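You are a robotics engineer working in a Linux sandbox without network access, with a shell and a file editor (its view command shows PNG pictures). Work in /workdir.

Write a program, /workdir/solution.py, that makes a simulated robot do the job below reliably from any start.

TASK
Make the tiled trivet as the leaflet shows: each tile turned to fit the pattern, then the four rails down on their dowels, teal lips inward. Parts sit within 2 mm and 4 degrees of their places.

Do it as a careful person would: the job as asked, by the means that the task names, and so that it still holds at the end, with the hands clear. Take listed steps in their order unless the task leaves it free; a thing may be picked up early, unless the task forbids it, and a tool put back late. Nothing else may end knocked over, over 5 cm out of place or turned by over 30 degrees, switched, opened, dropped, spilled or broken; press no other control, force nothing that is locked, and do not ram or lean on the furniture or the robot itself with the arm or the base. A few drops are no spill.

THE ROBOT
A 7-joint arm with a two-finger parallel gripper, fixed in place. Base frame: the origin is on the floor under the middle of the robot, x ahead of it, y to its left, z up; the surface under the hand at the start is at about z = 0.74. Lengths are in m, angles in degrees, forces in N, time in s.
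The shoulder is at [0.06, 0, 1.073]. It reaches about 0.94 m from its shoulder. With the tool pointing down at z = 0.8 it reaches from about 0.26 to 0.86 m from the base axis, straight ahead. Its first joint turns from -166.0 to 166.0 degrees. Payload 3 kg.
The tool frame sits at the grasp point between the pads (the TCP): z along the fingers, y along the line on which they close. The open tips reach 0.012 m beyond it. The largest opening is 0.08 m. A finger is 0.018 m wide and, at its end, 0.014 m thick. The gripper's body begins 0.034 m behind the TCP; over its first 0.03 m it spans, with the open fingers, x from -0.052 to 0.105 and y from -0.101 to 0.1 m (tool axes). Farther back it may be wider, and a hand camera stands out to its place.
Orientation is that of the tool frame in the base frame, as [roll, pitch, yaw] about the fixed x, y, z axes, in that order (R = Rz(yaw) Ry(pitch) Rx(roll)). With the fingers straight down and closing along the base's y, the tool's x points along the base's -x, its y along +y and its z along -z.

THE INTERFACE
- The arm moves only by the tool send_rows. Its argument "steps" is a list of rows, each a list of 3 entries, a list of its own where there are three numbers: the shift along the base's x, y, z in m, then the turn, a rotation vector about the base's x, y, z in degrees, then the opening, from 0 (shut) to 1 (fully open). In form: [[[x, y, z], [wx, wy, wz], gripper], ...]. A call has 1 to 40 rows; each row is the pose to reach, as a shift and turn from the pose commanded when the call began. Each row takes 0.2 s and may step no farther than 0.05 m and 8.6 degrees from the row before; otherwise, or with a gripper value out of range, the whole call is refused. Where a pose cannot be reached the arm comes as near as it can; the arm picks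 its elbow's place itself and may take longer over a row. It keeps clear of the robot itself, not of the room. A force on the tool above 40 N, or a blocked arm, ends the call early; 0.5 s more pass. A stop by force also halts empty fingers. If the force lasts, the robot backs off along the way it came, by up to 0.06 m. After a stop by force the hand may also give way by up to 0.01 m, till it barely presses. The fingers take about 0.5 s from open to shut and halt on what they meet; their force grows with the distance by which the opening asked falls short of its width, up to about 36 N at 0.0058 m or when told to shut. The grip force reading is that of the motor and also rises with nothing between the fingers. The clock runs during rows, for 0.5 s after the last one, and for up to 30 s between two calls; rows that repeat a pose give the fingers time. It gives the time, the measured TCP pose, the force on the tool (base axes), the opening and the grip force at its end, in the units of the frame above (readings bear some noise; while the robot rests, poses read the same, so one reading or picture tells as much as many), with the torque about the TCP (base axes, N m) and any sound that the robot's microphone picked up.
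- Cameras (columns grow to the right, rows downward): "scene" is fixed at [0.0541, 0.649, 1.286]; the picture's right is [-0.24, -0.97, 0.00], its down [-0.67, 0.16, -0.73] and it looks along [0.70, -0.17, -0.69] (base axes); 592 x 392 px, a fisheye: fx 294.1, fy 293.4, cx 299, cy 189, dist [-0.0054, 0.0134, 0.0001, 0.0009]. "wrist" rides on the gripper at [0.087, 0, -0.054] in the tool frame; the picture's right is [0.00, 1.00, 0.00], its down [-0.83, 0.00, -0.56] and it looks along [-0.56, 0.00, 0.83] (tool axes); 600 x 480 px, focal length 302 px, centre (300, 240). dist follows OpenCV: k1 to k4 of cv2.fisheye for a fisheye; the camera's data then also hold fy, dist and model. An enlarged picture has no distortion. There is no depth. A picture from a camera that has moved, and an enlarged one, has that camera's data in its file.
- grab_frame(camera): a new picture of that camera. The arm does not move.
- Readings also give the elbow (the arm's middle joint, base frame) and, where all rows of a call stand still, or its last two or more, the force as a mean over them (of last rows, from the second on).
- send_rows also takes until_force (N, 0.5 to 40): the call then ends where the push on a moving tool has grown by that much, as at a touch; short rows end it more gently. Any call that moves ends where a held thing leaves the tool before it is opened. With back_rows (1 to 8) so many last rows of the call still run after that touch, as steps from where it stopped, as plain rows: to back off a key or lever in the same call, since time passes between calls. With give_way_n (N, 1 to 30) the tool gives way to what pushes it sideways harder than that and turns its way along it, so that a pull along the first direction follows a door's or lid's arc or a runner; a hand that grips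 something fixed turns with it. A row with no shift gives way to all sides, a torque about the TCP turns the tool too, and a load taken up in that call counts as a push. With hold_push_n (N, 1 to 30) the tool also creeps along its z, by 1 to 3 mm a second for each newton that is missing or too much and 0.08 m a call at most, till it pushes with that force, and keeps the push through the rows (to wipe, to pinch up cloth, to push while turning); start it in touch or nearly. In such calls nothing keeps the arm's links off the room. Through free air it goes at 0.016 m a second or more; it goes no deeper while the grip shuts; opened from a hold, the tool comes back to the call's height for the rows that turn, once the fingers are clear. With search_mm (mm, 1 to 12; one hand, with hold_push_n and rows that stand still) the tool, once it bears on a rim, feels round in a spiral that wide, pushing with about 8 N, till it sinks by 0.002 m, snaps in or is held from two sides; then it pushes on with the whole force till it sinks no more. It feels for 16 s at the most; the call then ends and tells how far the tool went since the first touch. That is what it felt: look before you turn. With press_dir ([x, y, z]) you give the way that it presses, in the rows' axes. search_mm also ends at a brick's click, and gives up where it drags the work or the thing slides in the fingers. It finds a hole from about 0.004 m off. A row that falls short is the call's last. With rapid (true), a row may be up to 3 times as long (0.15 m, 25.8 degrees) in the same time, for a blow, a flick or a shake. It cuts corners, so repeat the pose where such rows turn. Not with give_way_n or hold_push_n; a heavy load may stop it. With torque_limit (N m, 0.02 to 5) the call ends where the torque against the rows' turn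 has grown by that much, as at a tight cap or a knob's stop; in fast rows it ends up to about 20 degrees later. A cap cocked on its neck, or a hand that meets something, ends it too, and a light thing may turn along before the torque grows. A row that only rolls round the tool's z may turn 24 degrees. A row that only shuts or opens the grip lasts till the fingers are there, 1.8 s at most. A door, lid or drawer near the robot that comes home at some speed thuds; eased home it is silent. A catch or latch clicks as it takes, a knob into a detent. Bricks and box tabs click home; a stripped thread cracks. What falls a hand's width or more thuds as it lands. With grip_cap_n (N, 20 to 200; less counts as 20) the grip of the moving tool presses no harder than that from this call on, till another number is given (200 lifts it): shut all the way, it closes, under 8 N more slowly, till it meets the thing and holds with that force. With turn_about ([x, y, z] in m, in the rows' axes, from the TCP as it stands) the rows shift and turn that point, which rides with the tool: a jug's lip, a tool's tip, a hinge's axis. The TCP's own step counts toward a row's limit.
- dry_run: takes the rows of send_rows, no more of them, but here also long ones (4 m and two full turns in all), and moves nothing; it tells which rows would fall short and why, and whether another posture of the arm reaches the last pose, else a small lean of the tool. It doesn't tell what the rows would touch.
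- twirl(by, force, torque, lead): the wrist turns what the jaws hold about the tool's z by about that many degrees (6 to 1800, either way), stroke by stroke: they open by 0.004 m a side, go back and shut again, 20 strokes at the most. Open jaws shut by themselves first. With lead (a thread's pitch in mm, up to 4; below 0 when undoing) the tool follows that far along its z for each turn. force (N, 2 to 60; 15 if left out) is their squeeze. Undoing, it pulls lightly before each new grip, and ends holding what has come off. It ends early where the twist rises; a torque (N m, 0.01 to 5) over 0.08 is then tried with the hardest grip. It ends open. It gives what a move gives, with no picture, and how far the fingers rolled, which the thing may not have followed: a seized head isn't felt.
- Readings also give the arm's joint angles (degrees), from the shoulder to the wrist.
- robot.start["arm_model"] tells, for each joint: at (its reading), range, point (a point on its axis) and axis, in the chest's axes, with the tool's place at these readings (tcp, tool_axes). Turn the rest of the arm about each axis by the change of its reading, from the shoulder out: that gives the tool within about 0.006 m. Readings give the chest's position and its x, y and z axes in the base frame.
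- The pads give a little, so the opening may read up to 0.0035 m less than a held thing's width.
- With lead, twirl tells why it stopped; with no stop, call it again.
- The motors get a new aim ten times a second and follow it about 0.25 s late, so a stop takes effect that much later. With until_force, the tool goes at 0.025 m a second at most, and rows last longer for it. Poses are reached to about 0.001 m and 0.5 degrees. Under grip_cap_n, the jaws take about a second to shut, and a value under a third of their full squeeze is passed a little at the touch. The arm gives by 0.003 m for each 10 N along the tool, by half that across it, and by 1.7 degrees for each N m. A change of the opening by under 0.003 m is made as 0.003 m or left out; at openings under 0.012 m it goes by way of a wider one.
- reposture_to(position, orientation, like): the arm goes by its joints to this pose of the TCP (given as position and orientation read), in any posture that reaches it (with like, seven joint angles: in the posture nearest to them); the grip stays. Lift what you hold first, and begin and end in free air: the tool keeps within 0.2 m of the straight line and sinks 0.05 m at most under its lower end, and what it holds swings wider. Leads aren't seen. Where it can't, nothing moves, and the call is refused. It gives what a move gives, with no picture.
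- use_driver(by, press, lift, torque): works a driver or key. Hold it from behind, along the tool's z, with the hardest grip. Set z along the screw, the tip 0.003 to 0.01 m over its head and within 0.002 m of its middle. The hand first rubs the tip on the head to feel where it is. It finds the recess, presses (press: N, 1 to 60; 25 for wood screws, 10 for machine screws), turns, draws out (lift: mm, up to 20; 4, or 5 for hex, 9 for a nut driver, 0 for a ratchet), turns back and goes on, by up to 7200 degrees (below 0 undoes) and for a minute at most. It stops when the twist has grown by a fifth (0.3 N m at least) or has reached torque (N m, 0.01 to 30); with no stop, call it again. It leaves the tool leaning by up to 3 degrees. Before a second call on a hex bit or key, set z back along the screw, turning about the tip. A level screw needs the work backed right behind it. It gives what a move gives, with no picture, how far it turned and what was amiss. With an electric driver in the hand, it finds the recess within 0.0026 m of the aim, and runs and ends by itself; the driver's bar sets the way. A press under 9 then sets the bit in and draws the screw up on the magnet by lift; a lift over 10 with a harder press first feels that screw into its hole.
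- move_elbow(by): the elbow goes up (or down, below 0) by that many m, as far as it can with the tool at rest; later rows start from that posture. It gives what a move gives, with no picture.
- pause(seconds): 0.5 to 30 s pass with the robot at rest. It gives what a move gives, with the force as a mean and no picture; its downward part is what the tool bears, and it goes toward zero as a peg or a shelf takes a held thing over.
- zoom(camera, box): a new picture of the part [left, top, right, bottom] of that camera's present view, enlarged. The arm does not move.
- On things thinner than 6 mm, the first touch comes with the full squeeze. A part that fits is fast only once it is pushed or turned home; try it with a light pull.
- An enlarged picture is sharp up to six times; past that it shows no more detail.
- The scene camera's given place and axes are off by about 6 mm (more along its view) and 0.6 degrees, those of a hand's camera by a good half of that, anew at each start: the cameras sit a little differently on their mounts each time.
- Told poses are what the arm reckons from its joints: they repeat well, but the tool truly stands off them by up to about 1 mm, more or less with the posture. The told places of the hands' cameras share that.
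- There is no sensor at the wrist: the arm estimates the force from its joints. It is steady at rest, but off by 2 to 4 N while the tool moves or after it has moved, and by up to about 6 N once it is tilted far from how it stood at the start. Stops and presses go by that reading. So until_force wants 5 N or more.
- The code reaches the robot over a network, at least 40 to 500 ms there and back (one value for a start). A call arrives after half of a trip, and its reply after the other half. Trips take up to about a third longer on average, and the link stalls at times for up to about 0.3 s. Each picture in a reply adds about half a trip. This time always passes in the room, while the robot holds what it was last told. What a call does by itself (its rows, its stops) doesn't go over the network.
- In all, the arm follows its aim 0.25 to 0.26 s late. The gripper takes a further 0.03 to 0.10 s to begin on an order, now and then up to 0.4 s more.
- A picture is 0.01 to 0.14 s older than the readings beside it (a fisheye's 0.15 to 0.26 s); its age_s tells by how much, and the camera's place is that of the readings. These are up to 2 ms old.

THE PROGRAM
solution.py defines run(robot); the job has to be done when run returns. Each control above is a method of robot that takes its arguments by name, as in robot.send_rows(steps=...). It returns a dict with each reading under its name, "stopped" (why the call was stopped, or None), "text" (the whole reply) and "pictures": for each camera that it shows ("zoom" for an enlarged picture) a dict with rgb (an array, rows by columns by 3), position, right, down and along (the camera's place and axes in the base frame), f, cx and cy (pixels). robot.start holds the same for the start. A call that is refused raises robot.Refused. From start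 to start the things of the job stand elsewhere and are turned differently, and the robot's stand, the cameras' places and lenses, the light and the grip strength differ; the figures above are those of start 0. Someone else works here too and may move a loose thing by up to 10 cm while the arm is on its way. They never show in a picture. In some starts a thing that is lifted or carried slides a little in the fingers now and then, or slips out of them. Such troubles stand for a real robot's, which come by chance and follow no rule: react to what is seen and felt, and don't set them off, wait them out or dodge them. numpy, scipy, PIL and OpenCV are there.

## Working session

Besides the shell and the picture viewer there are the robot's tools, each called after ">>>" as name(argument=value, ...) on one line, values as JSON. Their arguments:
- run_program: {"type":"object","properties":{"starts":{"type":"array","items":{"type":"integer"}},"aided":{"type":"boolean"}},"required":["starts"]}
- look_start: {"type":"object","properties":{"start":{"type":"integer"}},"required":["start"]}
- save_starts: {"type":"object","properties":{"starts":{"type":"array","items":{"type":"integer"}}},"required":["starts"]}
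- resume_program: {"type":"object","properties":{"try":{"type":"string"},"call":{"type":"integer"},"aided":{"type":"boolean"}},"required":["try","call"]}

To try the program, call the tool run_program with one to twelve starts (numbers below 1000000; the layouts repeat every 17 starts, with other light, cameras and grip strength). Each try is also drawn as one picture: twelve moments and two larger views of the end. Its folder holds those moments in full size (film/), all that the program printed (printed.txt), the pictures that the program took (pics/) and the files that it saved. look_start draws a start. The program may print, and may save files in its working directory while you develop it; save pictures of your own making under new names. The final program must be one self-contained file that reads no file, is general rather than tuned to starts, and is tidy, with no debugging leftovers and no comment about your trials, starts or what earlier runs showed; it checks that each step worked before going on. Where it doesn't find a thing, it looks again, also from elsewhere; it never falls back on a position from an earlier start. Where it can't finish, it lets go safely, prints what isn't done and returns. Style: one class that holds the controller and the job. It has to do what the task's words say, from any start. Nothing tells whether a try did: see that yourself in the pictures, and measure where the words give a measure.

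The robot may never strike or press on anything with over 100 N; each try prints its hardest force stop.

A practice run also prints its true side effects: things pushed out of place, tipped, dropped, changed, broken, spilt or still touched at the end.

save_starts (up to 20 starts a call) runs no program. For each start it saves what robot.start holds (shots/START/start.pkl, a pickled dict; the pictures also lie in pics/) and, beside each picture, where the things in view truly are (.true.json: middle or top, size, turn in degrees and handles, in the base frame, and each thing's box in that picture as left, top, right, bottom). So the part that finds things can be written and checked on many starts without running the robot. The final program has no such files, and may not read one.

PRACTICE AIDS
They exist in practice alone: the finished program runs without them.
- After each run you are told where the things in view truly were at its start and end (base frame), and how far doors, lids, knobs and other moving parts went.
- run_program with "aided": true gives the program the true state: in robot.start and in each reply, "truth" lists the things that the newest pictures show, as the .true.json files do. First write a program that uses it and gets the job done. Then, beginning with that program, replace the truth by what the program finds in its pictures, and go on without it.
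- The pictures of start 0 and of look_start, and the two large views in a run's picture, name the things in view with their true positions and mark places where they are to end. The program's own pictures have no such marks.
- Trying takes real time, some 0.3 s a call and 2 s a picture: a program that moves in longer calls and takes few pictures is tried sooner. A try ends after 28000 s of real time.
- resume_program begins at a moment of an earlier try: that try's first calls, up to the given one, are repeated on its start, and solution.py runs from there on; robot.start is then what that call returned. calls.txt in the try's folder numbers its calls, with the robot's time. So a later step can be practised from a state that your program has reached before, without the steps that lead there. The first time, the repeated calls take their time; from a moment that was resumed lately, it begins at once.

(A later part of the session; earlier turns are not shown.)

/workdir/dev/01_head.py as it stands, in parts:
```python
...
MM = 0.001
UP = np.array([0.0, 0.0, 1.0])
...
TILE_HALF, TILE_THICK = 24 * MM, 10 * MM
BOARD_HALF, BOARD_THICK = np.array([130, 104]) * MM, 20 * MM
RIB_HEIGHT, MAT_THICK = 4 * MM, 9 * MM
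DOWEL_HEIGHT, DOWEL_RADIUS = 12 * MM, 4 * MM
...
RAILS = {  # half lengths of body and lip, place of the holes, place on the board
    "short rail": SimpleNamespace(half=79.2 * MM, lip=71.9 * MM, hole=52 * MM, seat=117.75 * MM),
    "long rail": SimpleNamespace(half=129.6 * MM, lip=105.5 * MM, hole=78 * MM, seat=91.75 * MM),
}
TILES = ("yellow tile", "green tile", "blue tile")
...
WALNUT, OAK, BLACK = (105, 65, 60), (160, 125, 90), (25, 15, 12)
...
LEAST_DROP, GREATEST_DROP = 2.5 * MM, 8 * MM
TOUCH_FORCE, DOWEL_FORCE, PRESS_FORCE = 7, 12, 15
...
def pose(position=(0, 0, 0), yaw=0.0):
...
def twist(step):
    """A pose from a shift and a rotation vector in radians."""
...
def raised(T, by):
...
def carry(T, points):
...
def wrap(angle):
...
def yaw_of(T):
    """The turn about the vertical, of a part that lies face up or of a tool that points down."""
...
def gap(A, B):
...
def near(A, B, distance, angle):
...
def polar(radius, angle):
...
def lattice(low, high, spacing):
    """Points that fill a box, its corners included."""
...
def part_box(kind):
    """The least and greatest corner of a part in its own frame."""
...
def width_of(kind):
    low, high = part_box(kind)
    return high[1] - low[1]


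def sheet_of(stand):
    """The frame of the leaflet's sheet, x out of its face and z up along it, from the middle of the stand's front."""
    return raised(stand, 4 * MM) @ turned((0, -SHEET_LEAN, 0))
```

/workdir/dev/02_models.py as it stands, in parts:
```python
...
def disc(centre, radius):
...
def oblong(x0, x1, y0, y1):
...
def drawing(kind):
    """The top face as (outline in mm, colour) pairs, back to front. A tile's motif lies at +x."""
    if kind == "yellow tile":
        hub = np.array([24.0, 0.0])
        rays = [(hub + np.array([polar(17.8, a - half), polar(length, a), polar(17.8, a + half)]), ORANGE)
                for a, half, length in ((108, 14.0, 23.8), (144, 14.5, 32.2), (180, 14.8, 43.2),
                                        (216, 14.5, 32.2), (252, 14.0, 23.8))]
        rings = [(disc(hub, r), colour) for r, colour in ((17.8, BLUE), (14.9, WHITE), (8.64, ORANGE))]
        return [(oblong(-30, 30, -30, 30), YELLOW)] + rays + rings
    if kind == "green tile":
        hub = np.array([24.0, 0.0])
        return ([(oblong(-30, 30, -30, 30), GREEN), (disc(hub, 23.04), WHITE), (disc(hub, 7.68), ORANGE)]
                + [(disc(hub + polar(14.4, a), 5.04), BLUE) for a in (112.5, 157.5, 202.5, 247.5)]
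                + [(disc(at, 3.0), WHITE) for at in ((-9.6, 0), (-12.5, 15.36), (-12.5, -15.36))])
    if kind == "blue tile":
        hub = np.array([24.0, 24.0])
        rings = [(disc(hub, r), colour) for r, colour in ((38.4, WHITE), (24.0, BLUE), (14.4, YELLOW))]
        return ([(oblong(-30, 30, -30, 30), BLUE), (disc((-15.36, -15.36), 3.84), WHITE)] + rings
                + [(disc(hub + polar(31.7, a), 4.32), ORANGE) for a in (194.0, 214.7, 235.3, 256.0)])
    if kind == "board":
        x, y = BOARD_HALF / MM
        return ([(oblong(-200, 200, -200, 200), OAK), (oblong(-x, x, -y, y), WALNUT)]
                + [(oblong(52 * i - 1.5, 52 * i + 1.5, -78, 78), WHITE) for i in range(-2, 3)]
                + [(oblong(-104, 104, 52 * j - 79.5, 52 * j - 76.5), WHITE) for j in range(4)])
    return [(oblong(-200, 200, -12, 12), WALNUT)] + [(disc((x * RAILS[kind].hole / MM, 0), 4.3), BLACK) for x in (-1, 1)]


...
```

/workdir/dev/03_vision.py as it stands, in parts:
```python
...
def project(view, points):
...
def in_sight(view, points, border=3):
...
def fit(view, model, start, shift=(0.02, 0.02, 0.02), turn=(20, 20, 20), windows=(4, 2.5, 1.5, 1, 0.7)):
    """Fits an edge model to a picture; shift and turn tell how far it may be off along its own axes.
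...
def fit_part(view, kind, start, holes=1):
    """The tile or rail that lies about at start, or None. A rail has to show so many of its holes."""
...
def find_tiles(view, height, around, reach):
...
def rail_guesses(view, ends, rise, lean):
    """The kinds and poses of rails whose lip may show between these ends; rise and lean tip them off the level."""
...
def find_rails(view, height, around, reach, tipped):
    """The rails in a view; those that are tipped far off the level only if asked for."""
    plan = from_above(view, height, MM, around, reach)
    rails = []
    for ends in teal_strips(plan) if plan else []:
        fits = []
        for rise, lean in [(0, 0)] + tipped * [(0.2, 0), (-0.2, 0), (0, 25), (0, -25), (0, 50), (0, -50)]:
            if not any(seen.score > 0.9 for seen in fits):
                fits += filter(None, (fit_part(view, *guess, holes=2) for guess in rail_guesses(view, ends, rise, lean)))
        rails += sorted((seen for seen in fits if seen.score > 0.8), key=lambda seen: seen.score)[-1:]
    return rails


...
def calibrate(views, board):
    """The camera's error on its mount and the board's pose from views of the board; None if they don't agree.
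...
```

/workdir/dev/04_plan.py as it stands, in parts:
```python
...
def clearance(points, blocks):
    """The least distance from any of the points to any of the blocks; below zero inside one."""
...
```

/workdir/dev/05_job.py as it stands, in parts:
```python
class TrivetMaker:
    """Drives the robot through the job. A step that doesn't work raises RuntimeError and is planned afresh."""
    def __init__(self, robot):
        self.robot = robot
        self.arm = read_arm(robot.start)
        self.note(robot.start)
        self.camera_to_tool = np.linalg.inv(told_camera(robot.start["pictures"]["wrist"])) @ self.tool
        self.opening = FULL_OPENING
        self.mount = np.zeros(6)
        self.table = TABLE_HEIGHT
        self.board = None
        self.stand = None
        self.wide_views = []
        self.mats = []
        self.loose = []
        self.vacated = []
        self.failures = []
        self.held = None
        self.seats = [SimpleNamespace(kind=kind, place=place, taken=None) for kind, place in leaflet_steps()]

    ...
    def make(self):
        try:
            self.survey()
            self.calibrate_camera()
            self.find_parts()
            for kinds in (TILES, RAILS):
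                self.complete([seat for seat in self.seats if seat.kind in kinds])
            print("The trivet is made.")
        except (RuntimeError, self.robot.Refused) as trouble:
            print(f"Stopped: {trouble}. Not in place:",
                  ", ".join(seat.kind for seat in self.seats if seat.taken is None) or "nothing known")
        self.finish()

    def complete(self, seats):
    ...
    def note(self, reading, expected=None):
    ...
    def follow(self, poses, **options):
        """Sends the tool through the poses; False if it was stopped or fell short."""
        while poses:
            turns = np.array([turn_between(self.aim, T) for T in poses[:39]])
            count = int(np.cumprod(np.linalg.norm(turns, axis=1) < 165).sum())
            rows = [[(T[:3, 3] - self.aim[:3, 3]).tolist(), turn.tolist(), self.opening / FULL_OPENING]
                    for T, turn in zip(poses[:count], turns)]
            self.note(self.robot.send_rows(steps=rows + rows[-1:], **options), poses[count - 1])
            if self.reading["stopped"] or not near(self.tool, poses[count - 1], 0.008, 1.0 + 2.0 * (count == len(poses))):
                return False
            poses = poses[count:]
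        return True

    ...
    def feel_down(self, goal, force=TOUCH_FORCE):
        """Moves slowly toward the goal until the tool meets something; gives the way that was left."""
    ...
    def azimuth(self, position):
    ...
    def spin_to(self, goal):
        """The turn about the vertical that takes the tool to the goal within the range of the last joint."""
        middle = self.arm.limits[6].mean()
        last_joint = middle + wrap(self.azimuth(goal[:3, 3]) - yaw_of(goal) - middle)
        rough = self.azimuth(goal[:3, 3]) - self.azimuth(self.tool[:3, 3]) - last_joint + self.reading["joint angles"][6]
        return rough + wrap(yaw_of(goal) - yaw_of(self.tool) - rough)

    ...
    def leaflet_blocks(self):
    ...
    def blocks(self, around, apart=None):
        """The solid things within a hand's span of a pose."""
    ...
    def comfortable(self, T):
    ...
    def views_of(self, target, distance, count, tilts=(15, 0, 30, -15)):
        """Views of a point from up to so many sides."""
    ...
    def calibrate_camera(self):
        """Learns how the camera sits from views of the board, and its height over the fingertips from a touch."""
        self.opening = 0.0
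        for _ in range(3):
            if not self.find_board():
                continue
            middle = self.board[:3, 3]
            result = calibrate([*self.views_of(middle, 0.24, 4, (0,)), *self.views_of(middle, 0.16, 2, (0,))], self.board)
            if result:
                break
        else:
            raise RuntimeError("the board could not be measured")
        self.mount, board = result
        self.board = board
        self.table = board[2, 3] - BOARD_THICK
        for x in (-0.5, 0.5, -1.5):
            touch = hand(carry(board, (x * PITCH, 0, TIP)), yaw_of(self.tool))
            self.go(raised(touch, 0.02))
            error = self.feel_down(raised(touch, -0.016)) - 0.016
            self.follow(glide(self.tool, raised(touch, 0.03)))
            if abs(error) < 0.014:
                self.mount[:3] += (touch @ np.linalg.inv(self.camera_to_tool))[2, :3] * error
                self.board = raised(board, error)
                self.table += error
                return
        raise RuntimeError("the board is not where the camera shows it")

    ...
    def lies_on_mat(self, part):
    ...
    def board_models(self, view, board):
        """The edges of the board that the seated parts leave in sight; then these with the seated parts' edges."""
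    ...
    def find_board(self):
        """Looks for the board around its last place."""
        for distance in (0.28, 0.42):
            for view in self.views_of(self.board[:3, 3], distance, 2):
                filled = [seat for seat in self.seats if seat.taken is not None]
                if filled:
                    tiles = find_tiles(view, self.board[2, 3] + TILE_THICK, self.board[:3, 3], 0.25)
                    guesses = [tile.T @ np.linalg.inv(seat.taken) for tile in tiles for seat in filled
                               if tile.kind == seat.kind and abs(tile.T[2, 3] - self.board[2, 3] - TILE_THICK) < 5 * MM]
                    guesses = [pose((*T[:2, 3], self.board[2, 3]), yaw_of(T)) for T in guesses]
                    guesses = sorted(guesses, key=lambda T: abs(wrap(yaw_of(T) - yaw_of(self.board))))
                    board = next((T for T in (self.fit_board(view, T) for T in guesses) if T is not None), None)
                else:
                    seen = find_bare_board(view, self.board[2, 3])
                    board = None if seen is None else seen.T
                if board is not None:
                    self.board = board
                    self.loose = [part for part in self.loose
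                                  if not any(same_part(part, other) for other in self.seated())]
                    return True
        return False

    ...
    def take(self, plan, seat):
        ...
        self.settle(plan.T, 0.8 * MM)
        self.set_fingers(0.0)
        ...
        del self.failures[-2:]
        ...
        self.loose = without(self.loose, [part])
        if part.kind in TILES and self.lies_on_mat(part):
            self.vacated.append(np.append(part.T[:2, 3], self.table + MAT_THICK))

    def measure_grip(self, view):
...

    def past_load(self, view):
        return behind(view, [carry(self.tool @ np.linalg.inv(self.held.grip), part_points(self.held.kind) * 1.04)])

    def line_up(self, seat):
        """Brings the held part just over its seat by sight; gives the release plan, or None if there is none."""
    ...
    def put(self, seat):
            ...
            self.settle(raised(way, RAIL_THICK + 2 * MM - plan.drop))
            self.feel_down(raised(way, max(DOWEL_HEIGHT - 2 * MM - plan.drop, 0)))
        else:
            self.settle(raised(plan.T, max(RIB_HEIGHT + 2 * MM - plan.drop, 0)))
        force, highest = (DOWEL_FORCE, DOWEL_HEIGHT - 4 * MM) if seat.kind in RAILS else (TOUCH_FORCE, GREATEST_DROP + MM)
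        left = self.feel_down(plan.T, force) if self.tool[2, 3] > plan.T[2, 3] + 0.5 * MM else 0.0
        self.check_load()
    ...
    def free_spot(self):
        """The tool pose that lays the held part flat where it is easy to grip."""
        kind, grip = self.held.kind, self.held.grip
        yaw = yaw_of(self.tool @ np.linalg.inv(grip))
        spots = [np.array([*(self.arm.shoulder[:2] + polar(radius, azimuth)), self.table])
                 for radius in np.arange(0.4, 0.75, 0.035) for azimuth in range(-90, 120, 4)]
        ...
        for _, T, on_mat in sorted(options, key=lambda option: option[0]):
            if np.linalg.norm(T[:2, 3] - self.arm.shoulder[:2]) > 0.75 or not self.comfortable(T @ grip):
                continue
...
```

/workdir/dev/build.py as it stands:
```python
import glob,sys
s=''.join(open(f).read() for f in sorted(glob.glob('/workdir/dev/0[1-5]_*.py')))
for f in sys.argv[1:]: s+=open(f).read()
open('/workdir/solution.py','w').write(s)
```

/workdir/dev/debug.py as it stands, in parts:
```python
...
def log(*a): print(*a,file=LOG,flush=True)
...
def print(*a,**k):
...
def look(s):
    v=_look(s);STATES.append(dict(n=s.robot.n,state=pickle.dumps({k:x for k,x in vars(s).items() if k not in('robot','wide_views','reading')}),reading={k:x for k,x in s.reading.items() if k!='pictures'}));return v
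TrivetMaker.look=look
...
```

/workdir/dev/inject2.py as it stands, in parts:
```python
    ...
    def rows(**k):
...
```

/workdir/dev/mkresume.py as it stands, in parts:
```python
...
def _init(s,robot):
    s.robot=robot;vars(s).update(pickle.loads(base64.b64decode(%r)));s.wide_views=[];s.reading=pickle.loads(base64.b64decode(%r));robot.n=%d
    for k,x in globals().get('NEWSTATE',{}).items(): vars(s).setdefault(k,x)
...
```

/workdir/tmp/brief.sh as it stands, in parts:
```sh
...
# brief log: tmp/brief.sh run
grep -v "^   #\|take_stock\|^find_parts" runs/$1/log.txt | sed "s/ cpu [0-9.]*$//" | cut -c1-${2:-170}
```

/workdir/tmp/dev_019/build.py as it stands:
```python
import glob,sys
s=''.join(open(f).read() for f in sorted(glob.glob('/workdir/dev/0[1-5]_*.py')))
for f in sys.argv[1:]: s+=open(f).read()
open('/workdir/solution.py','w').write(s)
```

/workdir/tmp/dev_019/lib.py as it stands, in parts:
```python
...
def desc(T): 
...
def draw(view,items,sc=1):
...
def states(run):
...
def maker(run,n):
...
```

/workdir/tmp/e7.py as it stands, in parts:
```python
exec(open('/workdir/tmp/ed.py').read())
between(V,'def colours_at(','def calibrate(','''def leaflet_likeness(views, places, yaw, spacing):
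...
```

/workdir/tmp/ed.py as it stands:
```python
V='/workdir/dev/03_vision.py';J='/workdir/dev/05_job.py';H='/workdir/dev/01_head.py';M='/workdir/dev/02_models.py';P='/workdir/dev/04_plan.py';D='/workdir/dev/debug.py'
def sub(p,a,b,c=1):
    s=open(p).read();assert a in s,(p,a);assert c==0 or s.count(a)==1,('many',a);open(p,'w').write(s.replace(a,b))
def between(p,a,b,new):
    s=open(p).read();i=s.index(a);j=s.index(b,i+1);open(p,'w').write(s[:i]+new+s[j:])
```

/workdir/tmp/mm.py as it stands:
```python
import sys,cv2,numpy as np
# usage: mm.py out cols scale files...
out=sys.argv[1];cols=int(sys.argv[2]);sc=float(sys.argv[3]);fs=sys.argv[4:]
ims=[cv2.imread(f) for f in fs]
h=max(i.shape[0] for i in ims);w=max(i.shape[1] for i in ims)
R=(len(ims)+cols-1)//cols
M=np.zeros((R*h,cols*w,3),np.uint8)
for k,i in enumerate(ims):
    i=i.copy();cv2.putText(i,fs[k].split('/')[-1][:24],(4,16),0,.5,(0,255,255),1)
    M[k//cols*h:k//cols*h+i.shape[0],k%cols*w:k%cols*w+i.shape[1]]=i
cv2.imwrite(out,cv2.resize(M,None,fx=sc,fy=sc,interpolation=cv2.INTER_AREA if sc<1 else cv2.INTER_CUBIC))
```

```bash
cd /workdir && cat > tmp/e1.py <<'EOF'
exec(open('/workdir/tmp/ed.py').read())
sub(M,'''    return [(oblong(-200, 200, -12, 12), WALNUT)] + [(disc((x * RAILS[kind].hole / MM, 0), 4.3), BLACK) for x in (-1, 1)]
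''','''    holes = [(disc((side * RAILS[kind].hole / MM, 0), 4.3), BLACK) for side in (-1, 1)]
    return [(oblong(-200, 200, -12, 12), WALNUT)] + holes
''')
sub(V,'''                fits += filter(None, (fit_part(view, *guess, holes=2) for guess in rail_guesses(view, ends, rise, lean)))
''','''                guesses = rail_guesses(view, ends, rise, lean)
                fits += filter(None, (fit_part(view, *guess, holes=2) for guess in guesses))
''')
sub(J,'''            self.note(self.robot.send_rows(steps=rows + rows[-1:], **options), poses[count - 1])
            if self.reading["stopped"] or not near(self.tool, poses[count - 1], 0.008, 1.0 + 2.0 * (count == len(poses))):
                return False
            poses = poses[count:]
''','''            end, poses = poses[count - 1], poses[count:]
            self.note(self.robot.send_rows(steps=rows + rows[-1:], **options), end)
            if self.reading["stopped"] or not near(self.tool, end, 0.008, 1.0 if poses else 3.0):
                return False
''')
sub(J,'''        last_joint = middle + wrap(self.azimuth(goal[:3, 3]) - yaw_of(goal) - middle)
        rough = self.azimuth(goal[:3, 3]) - self.azimuth(self.tool[:3, 3]) - last_joint + self.reading["joint angles"][6]
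''','''        roll = middle + wrap(self.azimuth(goal[:3, 3]) - yaw_of(goal) - middle) - self.reading["joint angles"][6]
        rough = self.azimuth(goal[:3, 3]) - self.azimuth(self.tool[:3, 3]) - roll
''')
sub(J,'''            result = calibrate([*self.views_of(middle, 0.24, 4, (0,)), *self.views_of(middle, 0.16, 2, (0,))], self.board)
''','''            views = [*self.views_of(middle, 0.24, 4, (0,)), *self.views_of(middle, 0.16, 2, (0,))]
            result = calibrate(views, self.board)
''')
sub(J,'''            self.feel_down(raised(way, max(DOWEL_HEIGHT - 2 * MM - plan.drop, 0)))
''','''            self.feel_down(raised(way, max(DOWEL_HEIGHT - 2 * MM - plan.drop, 0)))
            force, highest = DOWEL_FORCE, DOWEL_HEIGHT - 4 * MM
''')
sub(J,'''        force, highest = (DOWEL_FORCE, DOWEL_HEIGHT - 4 * MM) if seat.kind in RAILS else (TOUCH_FORCE, GREATEST_DROP + MM)
''','''            force, highest = TOUCH_FORCE, GREATEST_DROP + MM
''')
sub(J,'''            for kinds in (TILES, RAILS):
                self.complete([seat for seat in self.seats if seat.kind in kinds])
''','''            self.complete([seat for seat in self.seats if seat.kind in TILES])
            self.complete(self.seats)
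''')
sub(J,'(RuntimeError, self.robot.Refused)','self.troubles',0)
sub(J,'''        self.robot = robot
''','''        self.robot = robot
        self.troubles = RuntimeError, np.linalg.LinAlgError, robot.Refused
''')
sub(D,"not in('robot','wide_views','reading')","not in('robot','wide_views','reading','troubles')")
sub('/workdir/dev/mkresume.py','s.robot=robot;','s.robot=robot;s.troubles=RuntimeError,robot.Refused;')
EOF
python tmp/e1.py; python dev/build.py; awk 'length>120{print FILENAME":"FNR": "$0}' dev/0*.py; sed -n 684,715p dev/05_job.py; cat dev/inject2.py
```

```text
            if near(self.tool, over, 1.5 * MM, 1.0):
                return plan
            if not near(self.tool, over, 0.02, 5):
                self.go(self.lifted(over), plan.posture)
            self.settle(over, 0.6 * MM)
            if attempt and near(former.T, plan.T, 1.5 * MM, 1.0):
                return plan
        raise RuntimeError("the part doesn't come into line")

    def put(self, seat):
        """Lowers the held part into its seat and lets go."""
        plan = self.line_up(seat)
        if plan is None:
            return
        if seat.kind in RAILS:
            # A long rail passes the ends of the short ones a little outward, until the dowels guide it.
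            way = pose(-0.5 * MM * (seat.kind == "long rail") * (self.board @ seat.place)[:3, 1]) @ plan.T
            self.settle(raised(way, RAIL_THICK + 2 * MM - plan.drop))
            self.feel_down(raised(way, max(DOWEL_HEIGHT - 2 * MM - plan.drop, 0)))
            force, highest = DOWEL_FORCE, DOWEL_HEIGHT - 4 * MM
        else:
            self.settle(raised(plan.T, max(RIB_HEIGHT + 2 * MM - plan.drop, 0)))
            force, highest = TOUCH_FORCE, GREATEST_DROP + MM
        left = self.feel_down(plan.T, force) if self.tool[2, 3] > plan.T[2, 3] + 0.5 * MM else 0.0
        self.check_load()
        if left + plan.drop > highest:
            raise RuntimeError("the part met something on the way down")
        self.release()
        self.withdraw(raised(plan.T, HOVER))
        if seat.kind in RAILS:
            self.press(seat)
        self.check_seat(seat)

# ---- injected slips in mid-carry, development only
import random
RNG=random.Random();DROPS={};ARMED=[False];DRAGS=set(globals().get('DRAGSEATS',(3,9,13)))
_put=TrivetMaker.put
def put(s,seat):
    i=[q is seat for q in s.seats].index(True)
    if not DROPS: RNG.seed(int(s.board[0,3]*1e6))
    DROPS[i]=DROPS.get(i,0)+1;ARMED[0]=DROPS[i]<=(1 if i<12 else 2) and i>=globals().get('FIRSTDROP',0)
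    try: _put(s,seat)
    finally: ARMED[0]=False
TrivetMaker.put=put
_ga=Spy.__getattr__
def ga(s,name):
    call=_ga(s,name)
    if name!='send_rows': return call
    def rows(**k):
        st=k['steps']
        if not(ARMED[0] and len(st)>=6 and st[0][2]==0): 
            s.last=call(**k);return s.last
        ARMED[0]=False;j=RNG.randint(2,len(st)-2);w=(s.last['grip_width']+.005)/.08
        log('INJECTED SLIP at row',j,'of',len(st))
        call(steps=[[a,b,0 if i<j else w] for i,(a,b,_) in enumerate(st[:j+2])])
        r=call(steps=[[[0,0,0],[0,0,0],0]]);r['stopped']='injected';return r
    return rows
Spy.__getattr__=ga
_choose=TrivetMaker.choose
def choose(s,seat):
    i=[q is seat for q in s.seats].index(True)
    if i in DRAGS: DRAGS.discard(i);log('INJECTED DRAG');return None
    return _choose(s,seat)
TrivetMaker.choose=choose
```

```bash
cd /workdir && cat > dev/inject3.py <<'EOF'

# ---- injected board moves (as a wrong belief), development only
import random
RNG=random.Random(3);MOVES={0,1,5,10,13,15}
_take=TrivetMaker.take
def take(s,plan,seat):
    _take(s,plan,seat)
    i=[q is seat for q in s.seats].index(True)
    if i in MOVES:
        MOVES.discard(i);d=polar(RNG.uniform(.02,.08),RNG.uniform(0,360)+s.board[0,3]*1e6);a=RNG.uniform(-25,25)
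        s.board=pose(s.board[:3,3]+[*d,0],yaw_of(s.board)+a);log('INJECTED BOARD',np.round(d*1e3),round(a))
TrivetMaker.take=take
EOF
python dev/build.py dev/debug.py dev/inject3.py
```

```text
(no output)
```

>>> run_program(starts=[51,56])

```text
start 51: the program ran to its end; ended at 754 s after 394 calls; force stops 0; side effects: none; picture: runs/025_start51/film.png
truly, at the start (base frame, m): blue tile middle [0.658, 0.1, 0.754], turned -142.0 degrees; green tile middle [0.734, 0.264, 0.754], turned -58.0 degrees; green tile middle [0.655, 0.334, 0.754], turned -138.0 degrees; blue tile middle [0.575, 0.295, 0.754], turned -103.0 degrees; green tile middle [0.849, 0.248, 0.753], turned 21.0 degrees; yellow tile middle [0.71, 0.168, 0.754], turned 43.0 degrees; yellow tile middle [0.794, 0.191, 0.753], turned -27.0 degrees; green tile middle [0.795, 0.345, 0.754], turned 134.0 degrees; blue tile middle [0.655, 0.223, 0.754], turned 138.0 degrees; green tile middle [0.544, 0.223, 0.754], turned 133.0 degrees; green tile middle [0.721, 0.365, 0.754], turned 44.0 degrees; blue tile middle [0.6, 0.168, 0.754], turned -133.0 degrees; long rail middle [0.353, 0.613, 0.756], turned 33.0 degrees; long rail middle [0.296, 0.753, 0.756], turned 44.0 degrees; short rail middle [0.295, 0.667, 0.756], turned -137.0 degrees; short rail middle [0.213, 0.754, 0.756], turned -137.0 degrees
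truly, at the end (base frame, m): blue tile middle [0.526, 0.608, 0.765], turned -135.0 degrees; green tile middle [0.527, 0.461, 0.765], turned -45.0 degrees; green tile middle [0.6, 0.461, 0.765], turned 45.0 degrees; blue tile middle [0.453, 0.534, 0.765], turned -45.0 degrees; green tile middle [0.562, 0.571, 0.765], turned 135.0 degrees; yellow tile middle [0.563, 0.498, 0.765], turned 45.0 degrees; yellow tile middle [0.526, 0.534, 0.765], turned -135.0 degrees; green tile middle [0.599, 0.534, 0.765], turned 135.0 degrees; blue tile middle [0.563, 0.424, 0.765], turned 45.0 degrees; green tile middle [0.489, 0.498, 0.765], turned -46.0 degrees; green tile middle [0.489, 0.572, 0.765], turned -135.0 degrees; blue tile middle [0.636, 0.498, 0.765], turned 135.0 degrees; long rail middle [0.482, 0.454, 0.767], turned -45.0 degrees; long rail middle [0.607, 0.579, 0.767], turned 135.0 degrees; short rail middle [0.625, 0.435, 0.767], turned 45.0 degrees; short rail middle [0.463, 0.597, 0.767], turned -135.0 degrees
yellow tile: in place
yellow tile: in place
green tile: in place
green tile: in place
green tile: in place
green tile: in place
green tile: in place
green tile: in place
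blue tile: in place
blue tile: in place
blue tile: in place
blue tile: in place
short rail: in place
short rail: in place
long rail: in place
long rail: the part in the fingers or the board can't be made out
long rail: in place
The trivet is made.

start 56: the program ran to its end; ended at 902 s after 434 calls; force stops 0; side effects: none; picture: runs/025_start56/film.png
truly, at the start (base frame, m): blue tile middle [0.493, -0.357, 0.754], turned -1.0 degrees; green tile middle [0.653, -0.287, 0.754], turned -3.0 degrees; green tile middle [0.65, -0.187, 0.754], turned -132.0 degrees; blue tile middle [0.579, -0.205, 0.754], turned 177.0 degrees; yellow tile middle [0.571, -0.361, 0.754], turned -5.0 degrees; yellow tile middle [0.649, -0.365, 0.754], turned 85.0 degrees; green tile middle [0.731, -0.291, 0.754], turned -5.0 degrees; blue tile middle [0.575, -0.283, 0.754], turned 90.0 degrees; green tile middle [0.501, -0.202, 0.754], turned 85.0 degrees; green tile middle [0.735, -0.213, 0.754], turned 180.0 degrees; blue tile middle [0.497, -0.28, 0.754], turned 179.0 degrees; long rail middle [0.597, 0.224, 0.756], turned 6.0 degrees; long rail middle [0.621, 0.355, 0.756], turned 177.0 degrees; short rail middle [0.617, 0.295, 0.756], turned 177.0 degrees; short rail middle [0.624, 0.415, 0.756], turned 177.0 degrees; trivet base middle [0.7, 0.03, 0.756], turned 90.0 degrees
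truly, at the end (base frame, m): blue tile middle [0.752, 0.108, 0.765], turned -180.0 degrees; green tile middle [0.7, -0.048, 0.765], turned 0.0 degrees; green tile middle [0.648, 0.004, 0.765], turned -90.0 degrees; blue tile middle [0.648, 0.108, 0.765], turned -90.0 degrees; green tile middle [0.752, 0.056, 0.765], turned 90.0 degrees; yellow tile middle [0.7, 0.004, 0.765], turned 0.0 degrees; yellow tile middle [0.7, 0.056, 0.765], turned 180.0 degrees; green tile middle [0.752, 0.004, 0.765], turned 90.0 degrees; blue tile middle [0.648, -0.048, 0.765], turned 0.0 degrees; green tile middle [0.648, 0.056, 0.765], turned -90.0 degrees; green tile middle [0.7, 0.108, 0.765], turned 180.0 degrees; blue tile middle [0.752, -0.048, 0.765], turned 90.0 degrees; long rail middle [0.719, 0.116, 0.781], turned -86.0 degrees; long rail middle [0.612, 0.03, 0.767], turned -90.0 degrees; short rail middle [0.7, -0.085, 0.767], turned 0.0 degrees; short rail middle [0.7, 0.144, 0.767], turned 180.0 degrees
yellow tile: in place
yellow tile: the arm didn't get through (stopped in row 12: the held thing left the tool; the commanded pose is now the measured one)
yellow tile: the yellow tile slipped out of the fingers
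yellow tile: the yellow tile slipped out of the fingers
yellow tile: a yellow tile is no longer where it was
yellow tile: in place
green tile: in place
green tile: in place
green tile: the green tile slipped out of the fingers
green tile: in place
green tile: in place
green tile: a finger met something beside a green tile
green tile: in place
green tile: in place
blue tile: in place
blue tile: in place
blue tile: in place
blue tile: in place
short rail: in place
short rail: the part in the fingers or the board can't be made out
short rail: in place
long rail: in place
long rail: the part in the fingers or the board can't be made out
long rail: the part in the fingers or the board can't be made out
long rail: the part in the fingers or the board can't be made out
long rail: there is no room to lay a long rail down
long rail: there is no room to lay a long rail down
long rail: there is no room to lay a long rail down
long rail: there is no room to lay a long rail down
long rail: there is no room to lay a long rail down
long rail: there is no room to lay a long rail down
long rail: there is no room to lay a long rail down
long rail: there is no room to lay a long rail down
long rail: there is no room to lay a long rail down
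long rail: there is no room to lay a long rail down
long rail: there is no room to lay a long rail down
long rail: there is no room to lay a long rail down
Stopped: a long rail could not be put in its place. Not in place: long rail
```

```bash
cd /workdir && n=$(grep -n "INJECTED BOARD" runs/025_start56/log.txt | tail -1 | cut -d: -f1); sed -n "$((n-2)),$((n+150))p" runs/025_start56/log.txt | grep -v "boardfit\|send_rows\|measure_board (False\|measure_grip (True" | sed "s/ cpu [0-9.]*$//; s/ q\[[^]]*\]//" | cut -c1-160 | head -50; grep -c "" runs/025_start56/log.txt; grep "^find_parts" runs/025_start56/log.txt | cut -c1-60,1150-
```

```text
take ('(597.9 220.3 763.2 | 0.0 0.0 6.24)', 'grip', '(0.0 3.8 7.0 | -180.0 -0.1 -179.84)')
INJECTED BOARD [23. 17.] 18
   #372 grab_frame
   #374 grab_frame
   #376 grab_frame
   #378 grab_frame
   #380 grab_frame
   #382 grab_frame
   #384 grab_frame
1761
find_parts ('(442.4 -325.4 739.9 | 0.0 0.0 0.19)', 'bl(494.6
```

View /workdir/runs/025_start56/film.png

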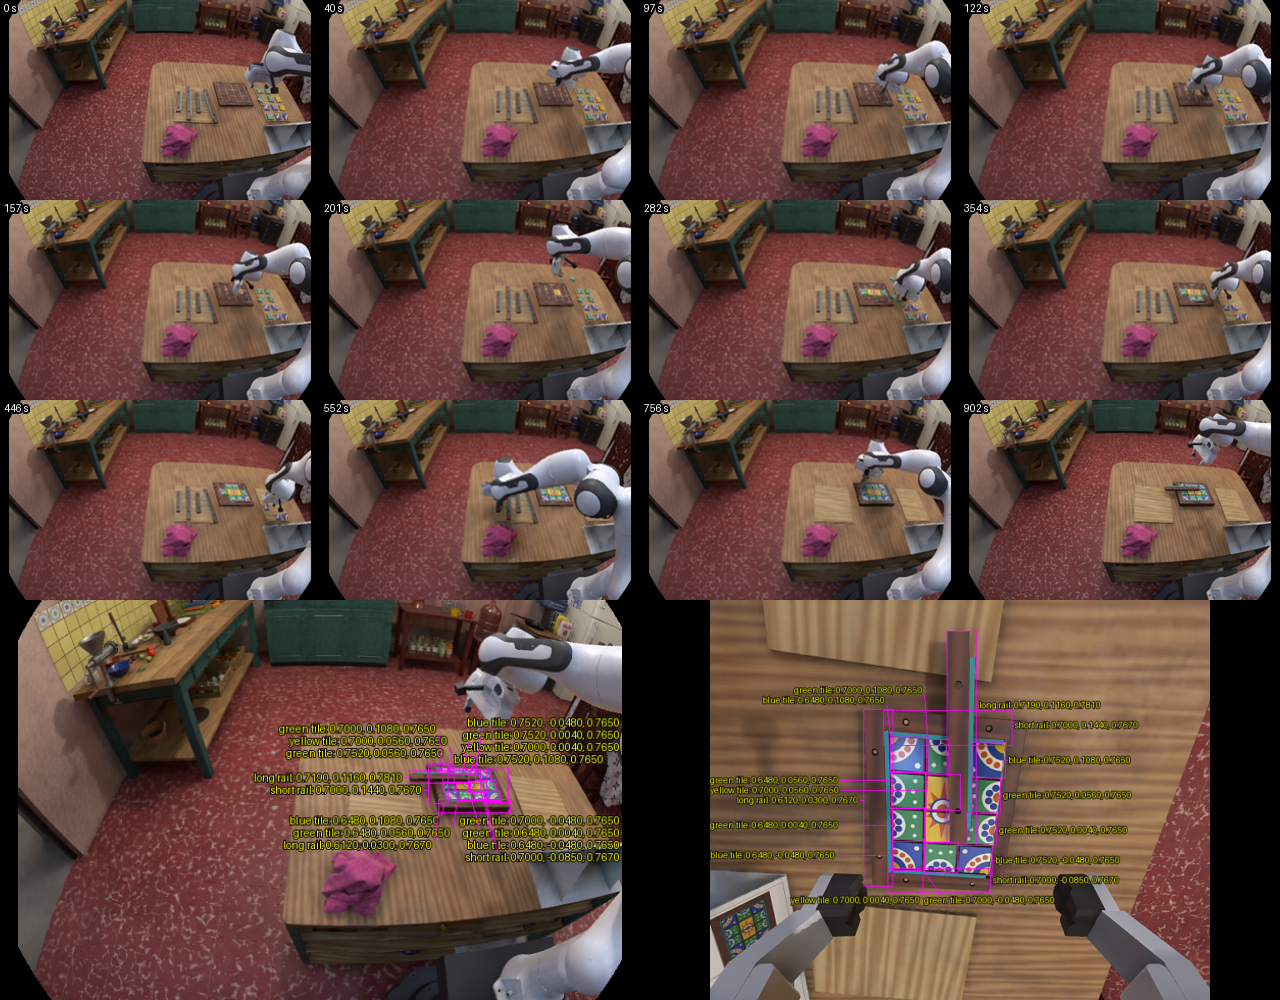

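```bash
cd /workdir && grep -n "find_board\|>>> long\|>>> short" runs/025_start56/log.txt | tail -32 | cut -c1-110 | head -16; cat > tmp/f1.py <<'EOF'
exec(open('/workdir/dev/lib.py').read())
run='025_start56'
ns=[n for n in states(run) if 378<n<392];print(ns)
ims=[]
for n in ns[1:5]:
    m,v=maker(run,n)
    filled=[s for s in m.seats if s.taken is not None]
    tiles=find_tiles(v,m.board[2,3]+TILE_THICK,m.board[:3,3],.25)
    print(n,desc(m.board),len(tiles),np.round([t.T[2,3]*1e3 for t in tiles],1))
    true=pose((.7,.03,m.board[2,3]),90)
    for T in (true,true@pose(yaw=180)):
      for mod in m.board_models(v,T):
        s=fit(v,mod,T,(0.02,0.02,.7*MM),(.01,.01,5),(2.5,1.5,1,.7));print('    %.2f %.2f %d %.2f'%(s.score,s.support,s.share*len(mod),s.doubt*1e3))
    ims.append(draw(v,[(p.kind,p.T) for p in tiles],1))
cv2.imwrite('/workdir/tmp/o.png',np.vstack([np.hstack(ims[:2]),np.hstack(ims[2:])]))
EOF
python tmp/f1.py
```

```text
11:find_board (True, '(699.5 29.5 758.5 | 0.0 0.0 89.91)') cpu 1.1
80:find_board (True, '(700.2 29.7 760.4 | 0.0 0.0 90.16)') cpu 1.5
195:find_board (True, '(699.7 29.2 760.2 | 0.0 0.0 90.18)') cpu 2.2
374:find_board (True, '(699.4 29.7 760.3 | 0.0 0.0 90.16)') cpu 1.3
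579:find_board (True, '(699.4 29.0 760.2 | 0.0 0.0 90.23)') cpu 1.4
676:>>> short rail: in place
927:find_board (False, '(691.0 -40.1 760.0 | 0.0 0.0 97.12)') cpu 11.6
928:>>> short rail: the part in the fingers or the board can't be made out
953:find_board (True, '(699.9 28.8 760.4 | 0.0 0.0 90.22)') cpu 1.8
985:>>> short rail: in place
1025:>>> long rail: in place
1259:find_board (False, '(723.4 46.9 759.9 | 0.0 0.0 108.55)') cpu 11.2
1260:>>> long rail: the part in the fingers or the board can't be made out
1509:find_board (False, '(723.4 46.9 759.9 | 0.0 0.0 108.55)') cpu 10.5
1510:>>> long rail: the part in the fingers or the board can't be made out
1736:find_board (False, '(723.4 46.9 759.9 | 0.0 0.0 108.55)') cpu 10.3
[380, 382, 384, 386, 388, 390]
382 (723.4 46.9 759.9) rp 0.0 0.0 yaw 108.55 4 [770.5 768.4 769.3 769.8]
    0.48 0.34 81 0.71
    0.41 0.37 862 0.20
    0.18 0.10 61 0.70
    0.31 0.27 840 0.26
384 (723.4 46.9 759.9) rp 0.0 0.0 yaw 108.55 3 [770.3 770.7 770. ]
    0.42 0.31 57 0.71
    0.53 0.50 870 0.15
    0.18 0.13 92 0.66
    0.44 0.41 902 0.18
386 (723.4 46.9 759.9) rp 0.0 0.0 yaw 108.55 2 [767.6 767.6]
    0.38 0.26 58 0.97
    0.30 0.27 845 0.41
    0.00 0.00 0 inf
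    0.26 0.23 827 0.45
388 (723.4 46.9 759.9) rp 0.0 0.0 yaw 108.55 0 []
    0.27 0.23 60 1.98
    0.22 0.19 873 0.48
    0.36 0.11 50 1.36
    0.16 0.12 863 0.58
```

View /workdir/tmp/o.png

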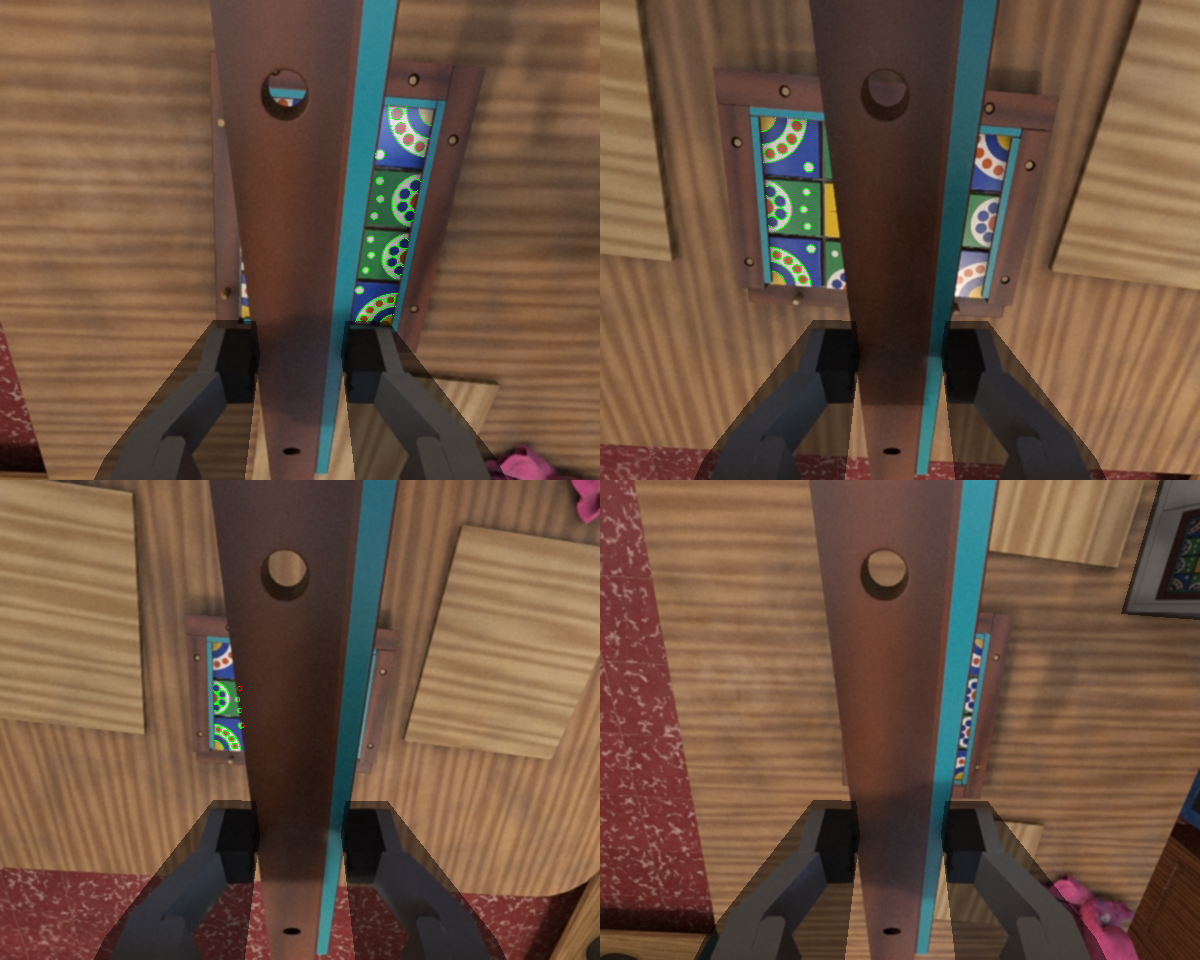

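```bash
cd /workdir && cat > tmp/f2.py <<'EOF'
exec(open('/workdir/dev/lib.py').read())
W=pickle.load(open('/workdir/tmp/wide.pkl','rb'))
m,v=maker('025_start56',390);m.wide_views=W['019_start56']['views']
for w in m.wide_views: w.camera=w.told@twist(m.mount)
kind,grip=m.held.kind,m.held.grip
low,high=part_box(kind);apron=lattice((*low[:2]-.025,low[2]),(*high[:2]+.025,low[2]),.02)
yaw=yaw_of(m.tool@np.linalg.inv(grip));print(yaw,[(desc(b.T),b.high) for b in m.mats])
from collections import Counter
C=Counter();devs=[]
def tints(view,places):
    c,r=project(view,places[in_sight(view,places)]).astype(int).T
    return view.rgb[r,c]/(view.rgb[r,c].sum(1,keepdims=True)+1)
ring=carry(m.board,[(*polar(.19,a),-BOARD_THICK) for a in range(0,360,5)])
wood=np.median(np.vstack([tints(w,ring) for w in m.wide_views]),axis=0)
for r in np.arange(.4,.75,.035):
  for az in range(-90,120,4):
    for turn in (0,90,-90,180):
        T=pose(np.array([*(m.arm.shoulder[:2]+polar(r,az)),m.table])-low[2]*UP,yaw+turn)
        if not m.comfortable(T@grip): C['uncomf']+=1;continue
        b=m.blocks(T)
        if clearance(carry(raised(T,3*MM),apron),b+m.mats)<=MM: C['block']+=1;continue
        if clearance(carry(T,apron),m.leaflet_blocks())<=.05: C['leaf']+=1;continue
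        s=[tints(w,carry(T,apron)) for w in m.wide_views];s=[np.abs(f-wood).max() for f in s if len(f)==len(apron)]
        if not s: C['unseen']+=1;continue
        C['tint']+=1;devs.append((min(s),r,az,turn))
print(C,np.round(sorted(devs)[:5],3))
cv2.imwrite('/workdir/tmp/o.png',np.hstack([draw(w,[]) for w in m.wide_views]))
EOF
python tmp/f2.py
```

```text
108.57595133946437 [('(686.2 -273.3 739.9) rp 0.0 0.0 yaw 87.53', array([0.13014371, 0.22565769, 0.009     ])), ('(610.5 306.6 739.9) rp 0.0 0.0 yaw 84.74', array([0.13700286, 0.14746768, 0.009     ]))]
Counter({'uncomf': 790, 'block': 666, 'tint': 319, 'unseen': 318, 'leaf': 27}) [[ 0.086  0.715 74.     0.   ]
 [ 0.086  0.645 70.    90.   ]
 [ 0.087  0.68  78.     0.   ]
 [ 0.089  0.715 78.     0.   ]
 [ 0.09   0.645 78.     0.   ]]
```

View /workdir/tmp/o.png

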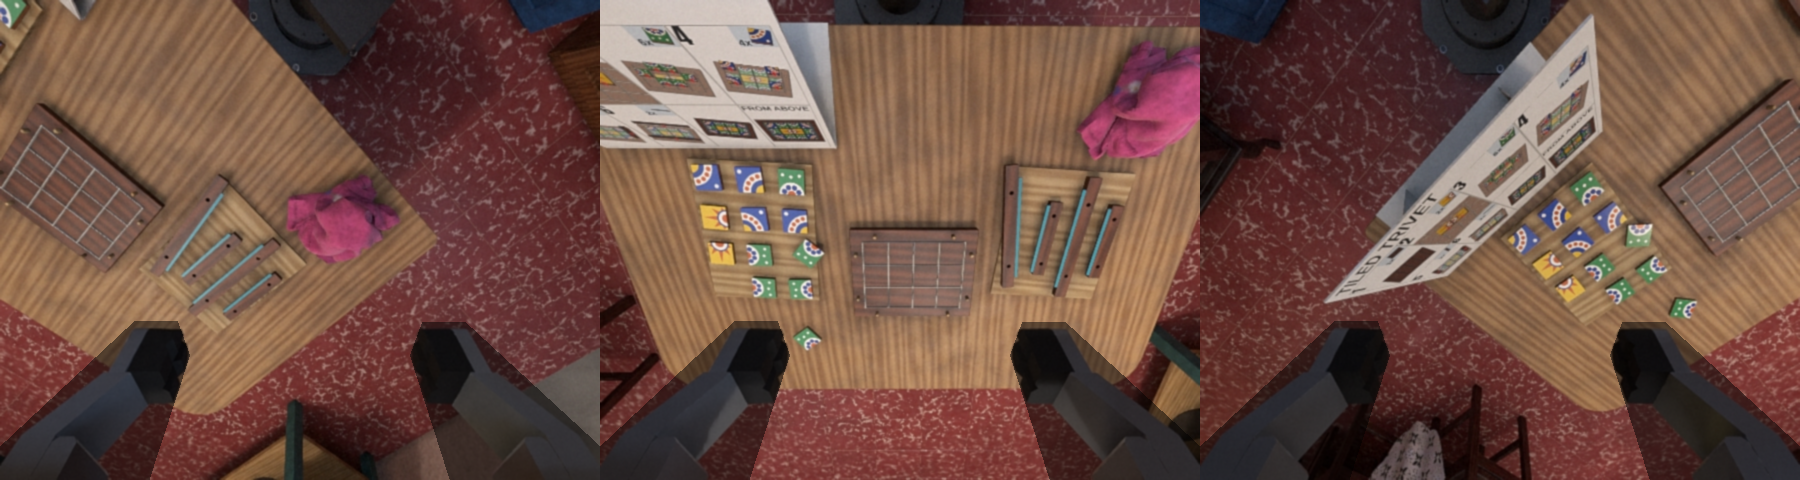

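```bash
cd /workdir && cat > tmp/e1.py <<'EOF'
exec(open('/workdir/tmp/ed.py').read())
between(J,'''        yaw = yaw_of(self.tool @ np.linalg.inv(grip))
        spots =''','''            if np.linalg.norm(T[:2, 3] - self.arm.shoulder[:2]) > 0.75''','''        low, high = part_box(kind)
        spots = [pose((*(self.arm.shoulder[:2] + polar(radius, azimuth)), self.table - low[2]), yaw_of(self.board))
                 for radius in np.arange(0.33, 0.75, 0.035) for azimuth in range(-90, 120, 4)]
        options = [(spot @ pose(yaw=turn), False) for spot in spots for turn in range(0, 360, 90)]
        options += [(pose((*part.T[:2, 3], self.table + MAT_THICK - low[2]), yaw_of(part.T) + turn), True)
                    for part in self.vacated if np.array_equal(part_box(part.kind)[0], low)
                    for turn in range(0, 360, 90 if kind in TILES else 180)]
        options.sort(key=lambda option: gap(option[0], self.tool) / 0.15 + abs(self.spin_to(option[0] @ grip)) / 60)
        apron = lattice((*low[:2] - 0.025, low[2]), (*high[:2] + 0.025, low[2]), 0.02)
        for T, on_mat in options:
''')
sub(J,'''        if part.kind in TILES and self.lies_on_mat(part):
            self.vacated.append(np.append(part.T[:2, 3], self.table + MAT_THICK))
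''','''        if self.lies_on_mat(part):
            self.vacated.append(part)
''')
sub(J,'''            for view in self.views_of(self.board[:3, 3], distance, 2):
                filled''','''            for view in map(self.past_load, self.views_of(self.board[:3, 3], distance, 3)):
                filled''')
sub(J,'''    def past_load(self, view):
''','''    def past_load(self, view):
        if self.held is None:
            return view
''')
EOF
python tmp/e1.py; cat > tmp/f2.py <<'EOF'
exec(open('/workdir/dev/lib.py').read())
W=pickle.load(open('/workdir/tmp/wide.pkl','rb'))
for n in (382,384,386,388):
    m,v=maker('025_start56',n);m.views_of=lambda *a:[v];print(n,m.find_board(),desc(m.board))
m.wide_views=W['019_start56']['views'];m.vacated=[]
for w in m.wide_views: w.camera=w.told@twist(m.mount)
t=time.time();print(desc(m.free_spot()),time.time()-t)
m.vacated=[SimpleNamespace(kind='long rail',T=pose((.598,.220,.763),6.2))];print(desc(m.free_spot()))
EOF
python tmp/f2.py; n=$(grep -n "arm didn't get" runs/025_start56/log.txt | head -1 | cut -d: -f1); sed -n "$((n-3)),$((n+30))p" runs/025_start56/log.txt | grep -v "boardfit\|measure_board\|grab_fr" | sed "s/ cpu [0-9.]*$//; s/ q\[[^]]*\]//" | cut -c1-190
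```

```text
382 True (699.8 29.2 759.8) rp 0.0 0.0 yaw 90.20
384 True (699.9 29.4 759.9) rp 0.0 0.0 yaw 90.21
386 True (699.5 29.5 759.7) rp 0.0 0.0 yaw 90.20
388 False (723.4 46.9 759.9) rp 0.0 0.0 yaw 108.55
(403.5 112.3 761.1) rp 179.7 -0.1 yaw -71.40 0.6194684505462646
(403.5 112.3 761.1) rp 179.7 -0.1 yaw -71.40
take ('(648.9 -365.3 759.3 | 0.0 0.0 175.17)', 'grip', '(-0.4 -0.4 7.2 | -179.7 0.1 0.03)')
INJECTED BOARD [11. 55.] -22
   #60 t137 send_rows n15 d[ 70.5 474.7  32.5] w[-0.1 -0.1 73.3] g0.00  -> [705.3  11.  798.7] F[0.3, 1.0, 1.6] w0.0369 stopped in row 12: the held thing left the tool; the commanded pose is
>>> yellow tile: the arm didn't get through (stopped in row 12: the held thing left the tool; the commanded pose is now the measured one)
   #61 t139 send_rows n6 d[14.5 98.6  0.4] w[ 0.6  0.  15. ] g0.00  -> [719.5 109.9 799.2] F[-0.3, 0.7, 0.1] w0.0000  
>>> yellow tile: the yellow tile slipped out of the fingers
   #62 t141 send_rows n1 d[0. 0. 0.] w[0 0 0] g1.00  -> [719.5 109.7 799.1] F[-0.4, 0.7, 0.1] w0.0796  
   #63 t143 send_rows n7 d[-16.2 -22.6 170.1] w[-13.1   7.4 -13.8] g0.00  -> [703.4  87.  969.2] F[0.6, 1.5, 1.0] w0.0000  
take_stock (16, 6)
choose ('yellow tile', '(696.6 -53.1 776.8 | -4.4 5.0 -136.02)', 'grip', '(0.0 0.0 7.3 | y180 s0)', 'cost 0.5 q [-16.  41.  10. 105.   0.  35. -52.]')
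   #65 t149 send_rows n7 d[  -6.7 -141.  -147.2] w[ 18.   -9.5 -10.7] g0.70  -> [696.5 -53.9 822.5] F[-1.5, -0.5, 0.4] w0.0559  
take_stock (16, 2)
   #67 t151 send_rows n3 d[ -0.3  -1.3 -26.5] w[-0.1  0.6 -0. ] g0.70  -> [696.4 -54.9 795.7] F[-0.2, 1.2, 1.7] w0.0559  
   #68 t153 send_rows n7 d[ -0.1   1.2 -11.9] w[-0.  0. -0.] g0.70 {'until_force': 7} -> [696.6 -54.1 784.1] F[-0.3, -0.5, 1.8] w0.0559  
   #69 t155 send_rows n1 d[0. 0. 0.] w[0 0 0] g0.00  -> [696.6 -54.2 784. ] F[-0.3, -0.6, 2.5] w0.0467  
take ('(696.2 -53.0 776.6 | -4.9 4.4 -136.08)', 'grip', '(-0.0 0.5 7.5 | 180.0 0.1 0.09)')
   #70 t157 send_rows n8 d[ 23.9 163.   15.4] w[-6.4 -1.6 24.3] g0.00  -> [709.   29.4 800.9] F[-0.6, -0.6, 0.8] w0.0000 stopped in row 5: the held thing left the tool; the commanded pose is
>>> yellow tile: the yellow tile slipped out of the fingers
   #71 t158 send_rows n1 d[0. 0. 0.] w[0 0 0] g1.00  -> [709.   29.2 800.8] F[-1.3, 0.9, 0.9] w0.0800  
choose ('yellow tile', '(699.0 2.8 770.4 | 0.0 0.0 90.44)', 'grip', '(0.0 0.0 7.3 | y180 s0)', 'cost 2.1 q [  0.  41.   0. 105.   0.  34.  90.]')
   #72 t164 send_rows n22 d[-10.  -26.5  14.9] w[  -1.8    3.  -148.5] g0.70  -> [699.1   3.2 815.9] F[-0.8, -0.8, 0.4] w0.0560  
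take_stock (16, 1)
   #74 t167 send_rows n6 d[ 0.1 -0.2 -0.1] w[-0.  0. 35.] g0.70  -> [699.3   2.9 815.8] F[0.2, 0.5, 1.0] w0.0560  
take_stock (16, 1)
   #76 t171 send_rows n9 d[-0.1 -0.1  0. ] w[ 19.5   6.5 -34.8] g0.70  -> [699.    2.7 815.4] F[-0.8, -0.3, 0.5] w0.0560  
```

```bash
cd /workdir && python dev/build.py dev/debug.py
```

```text
(no output)
```

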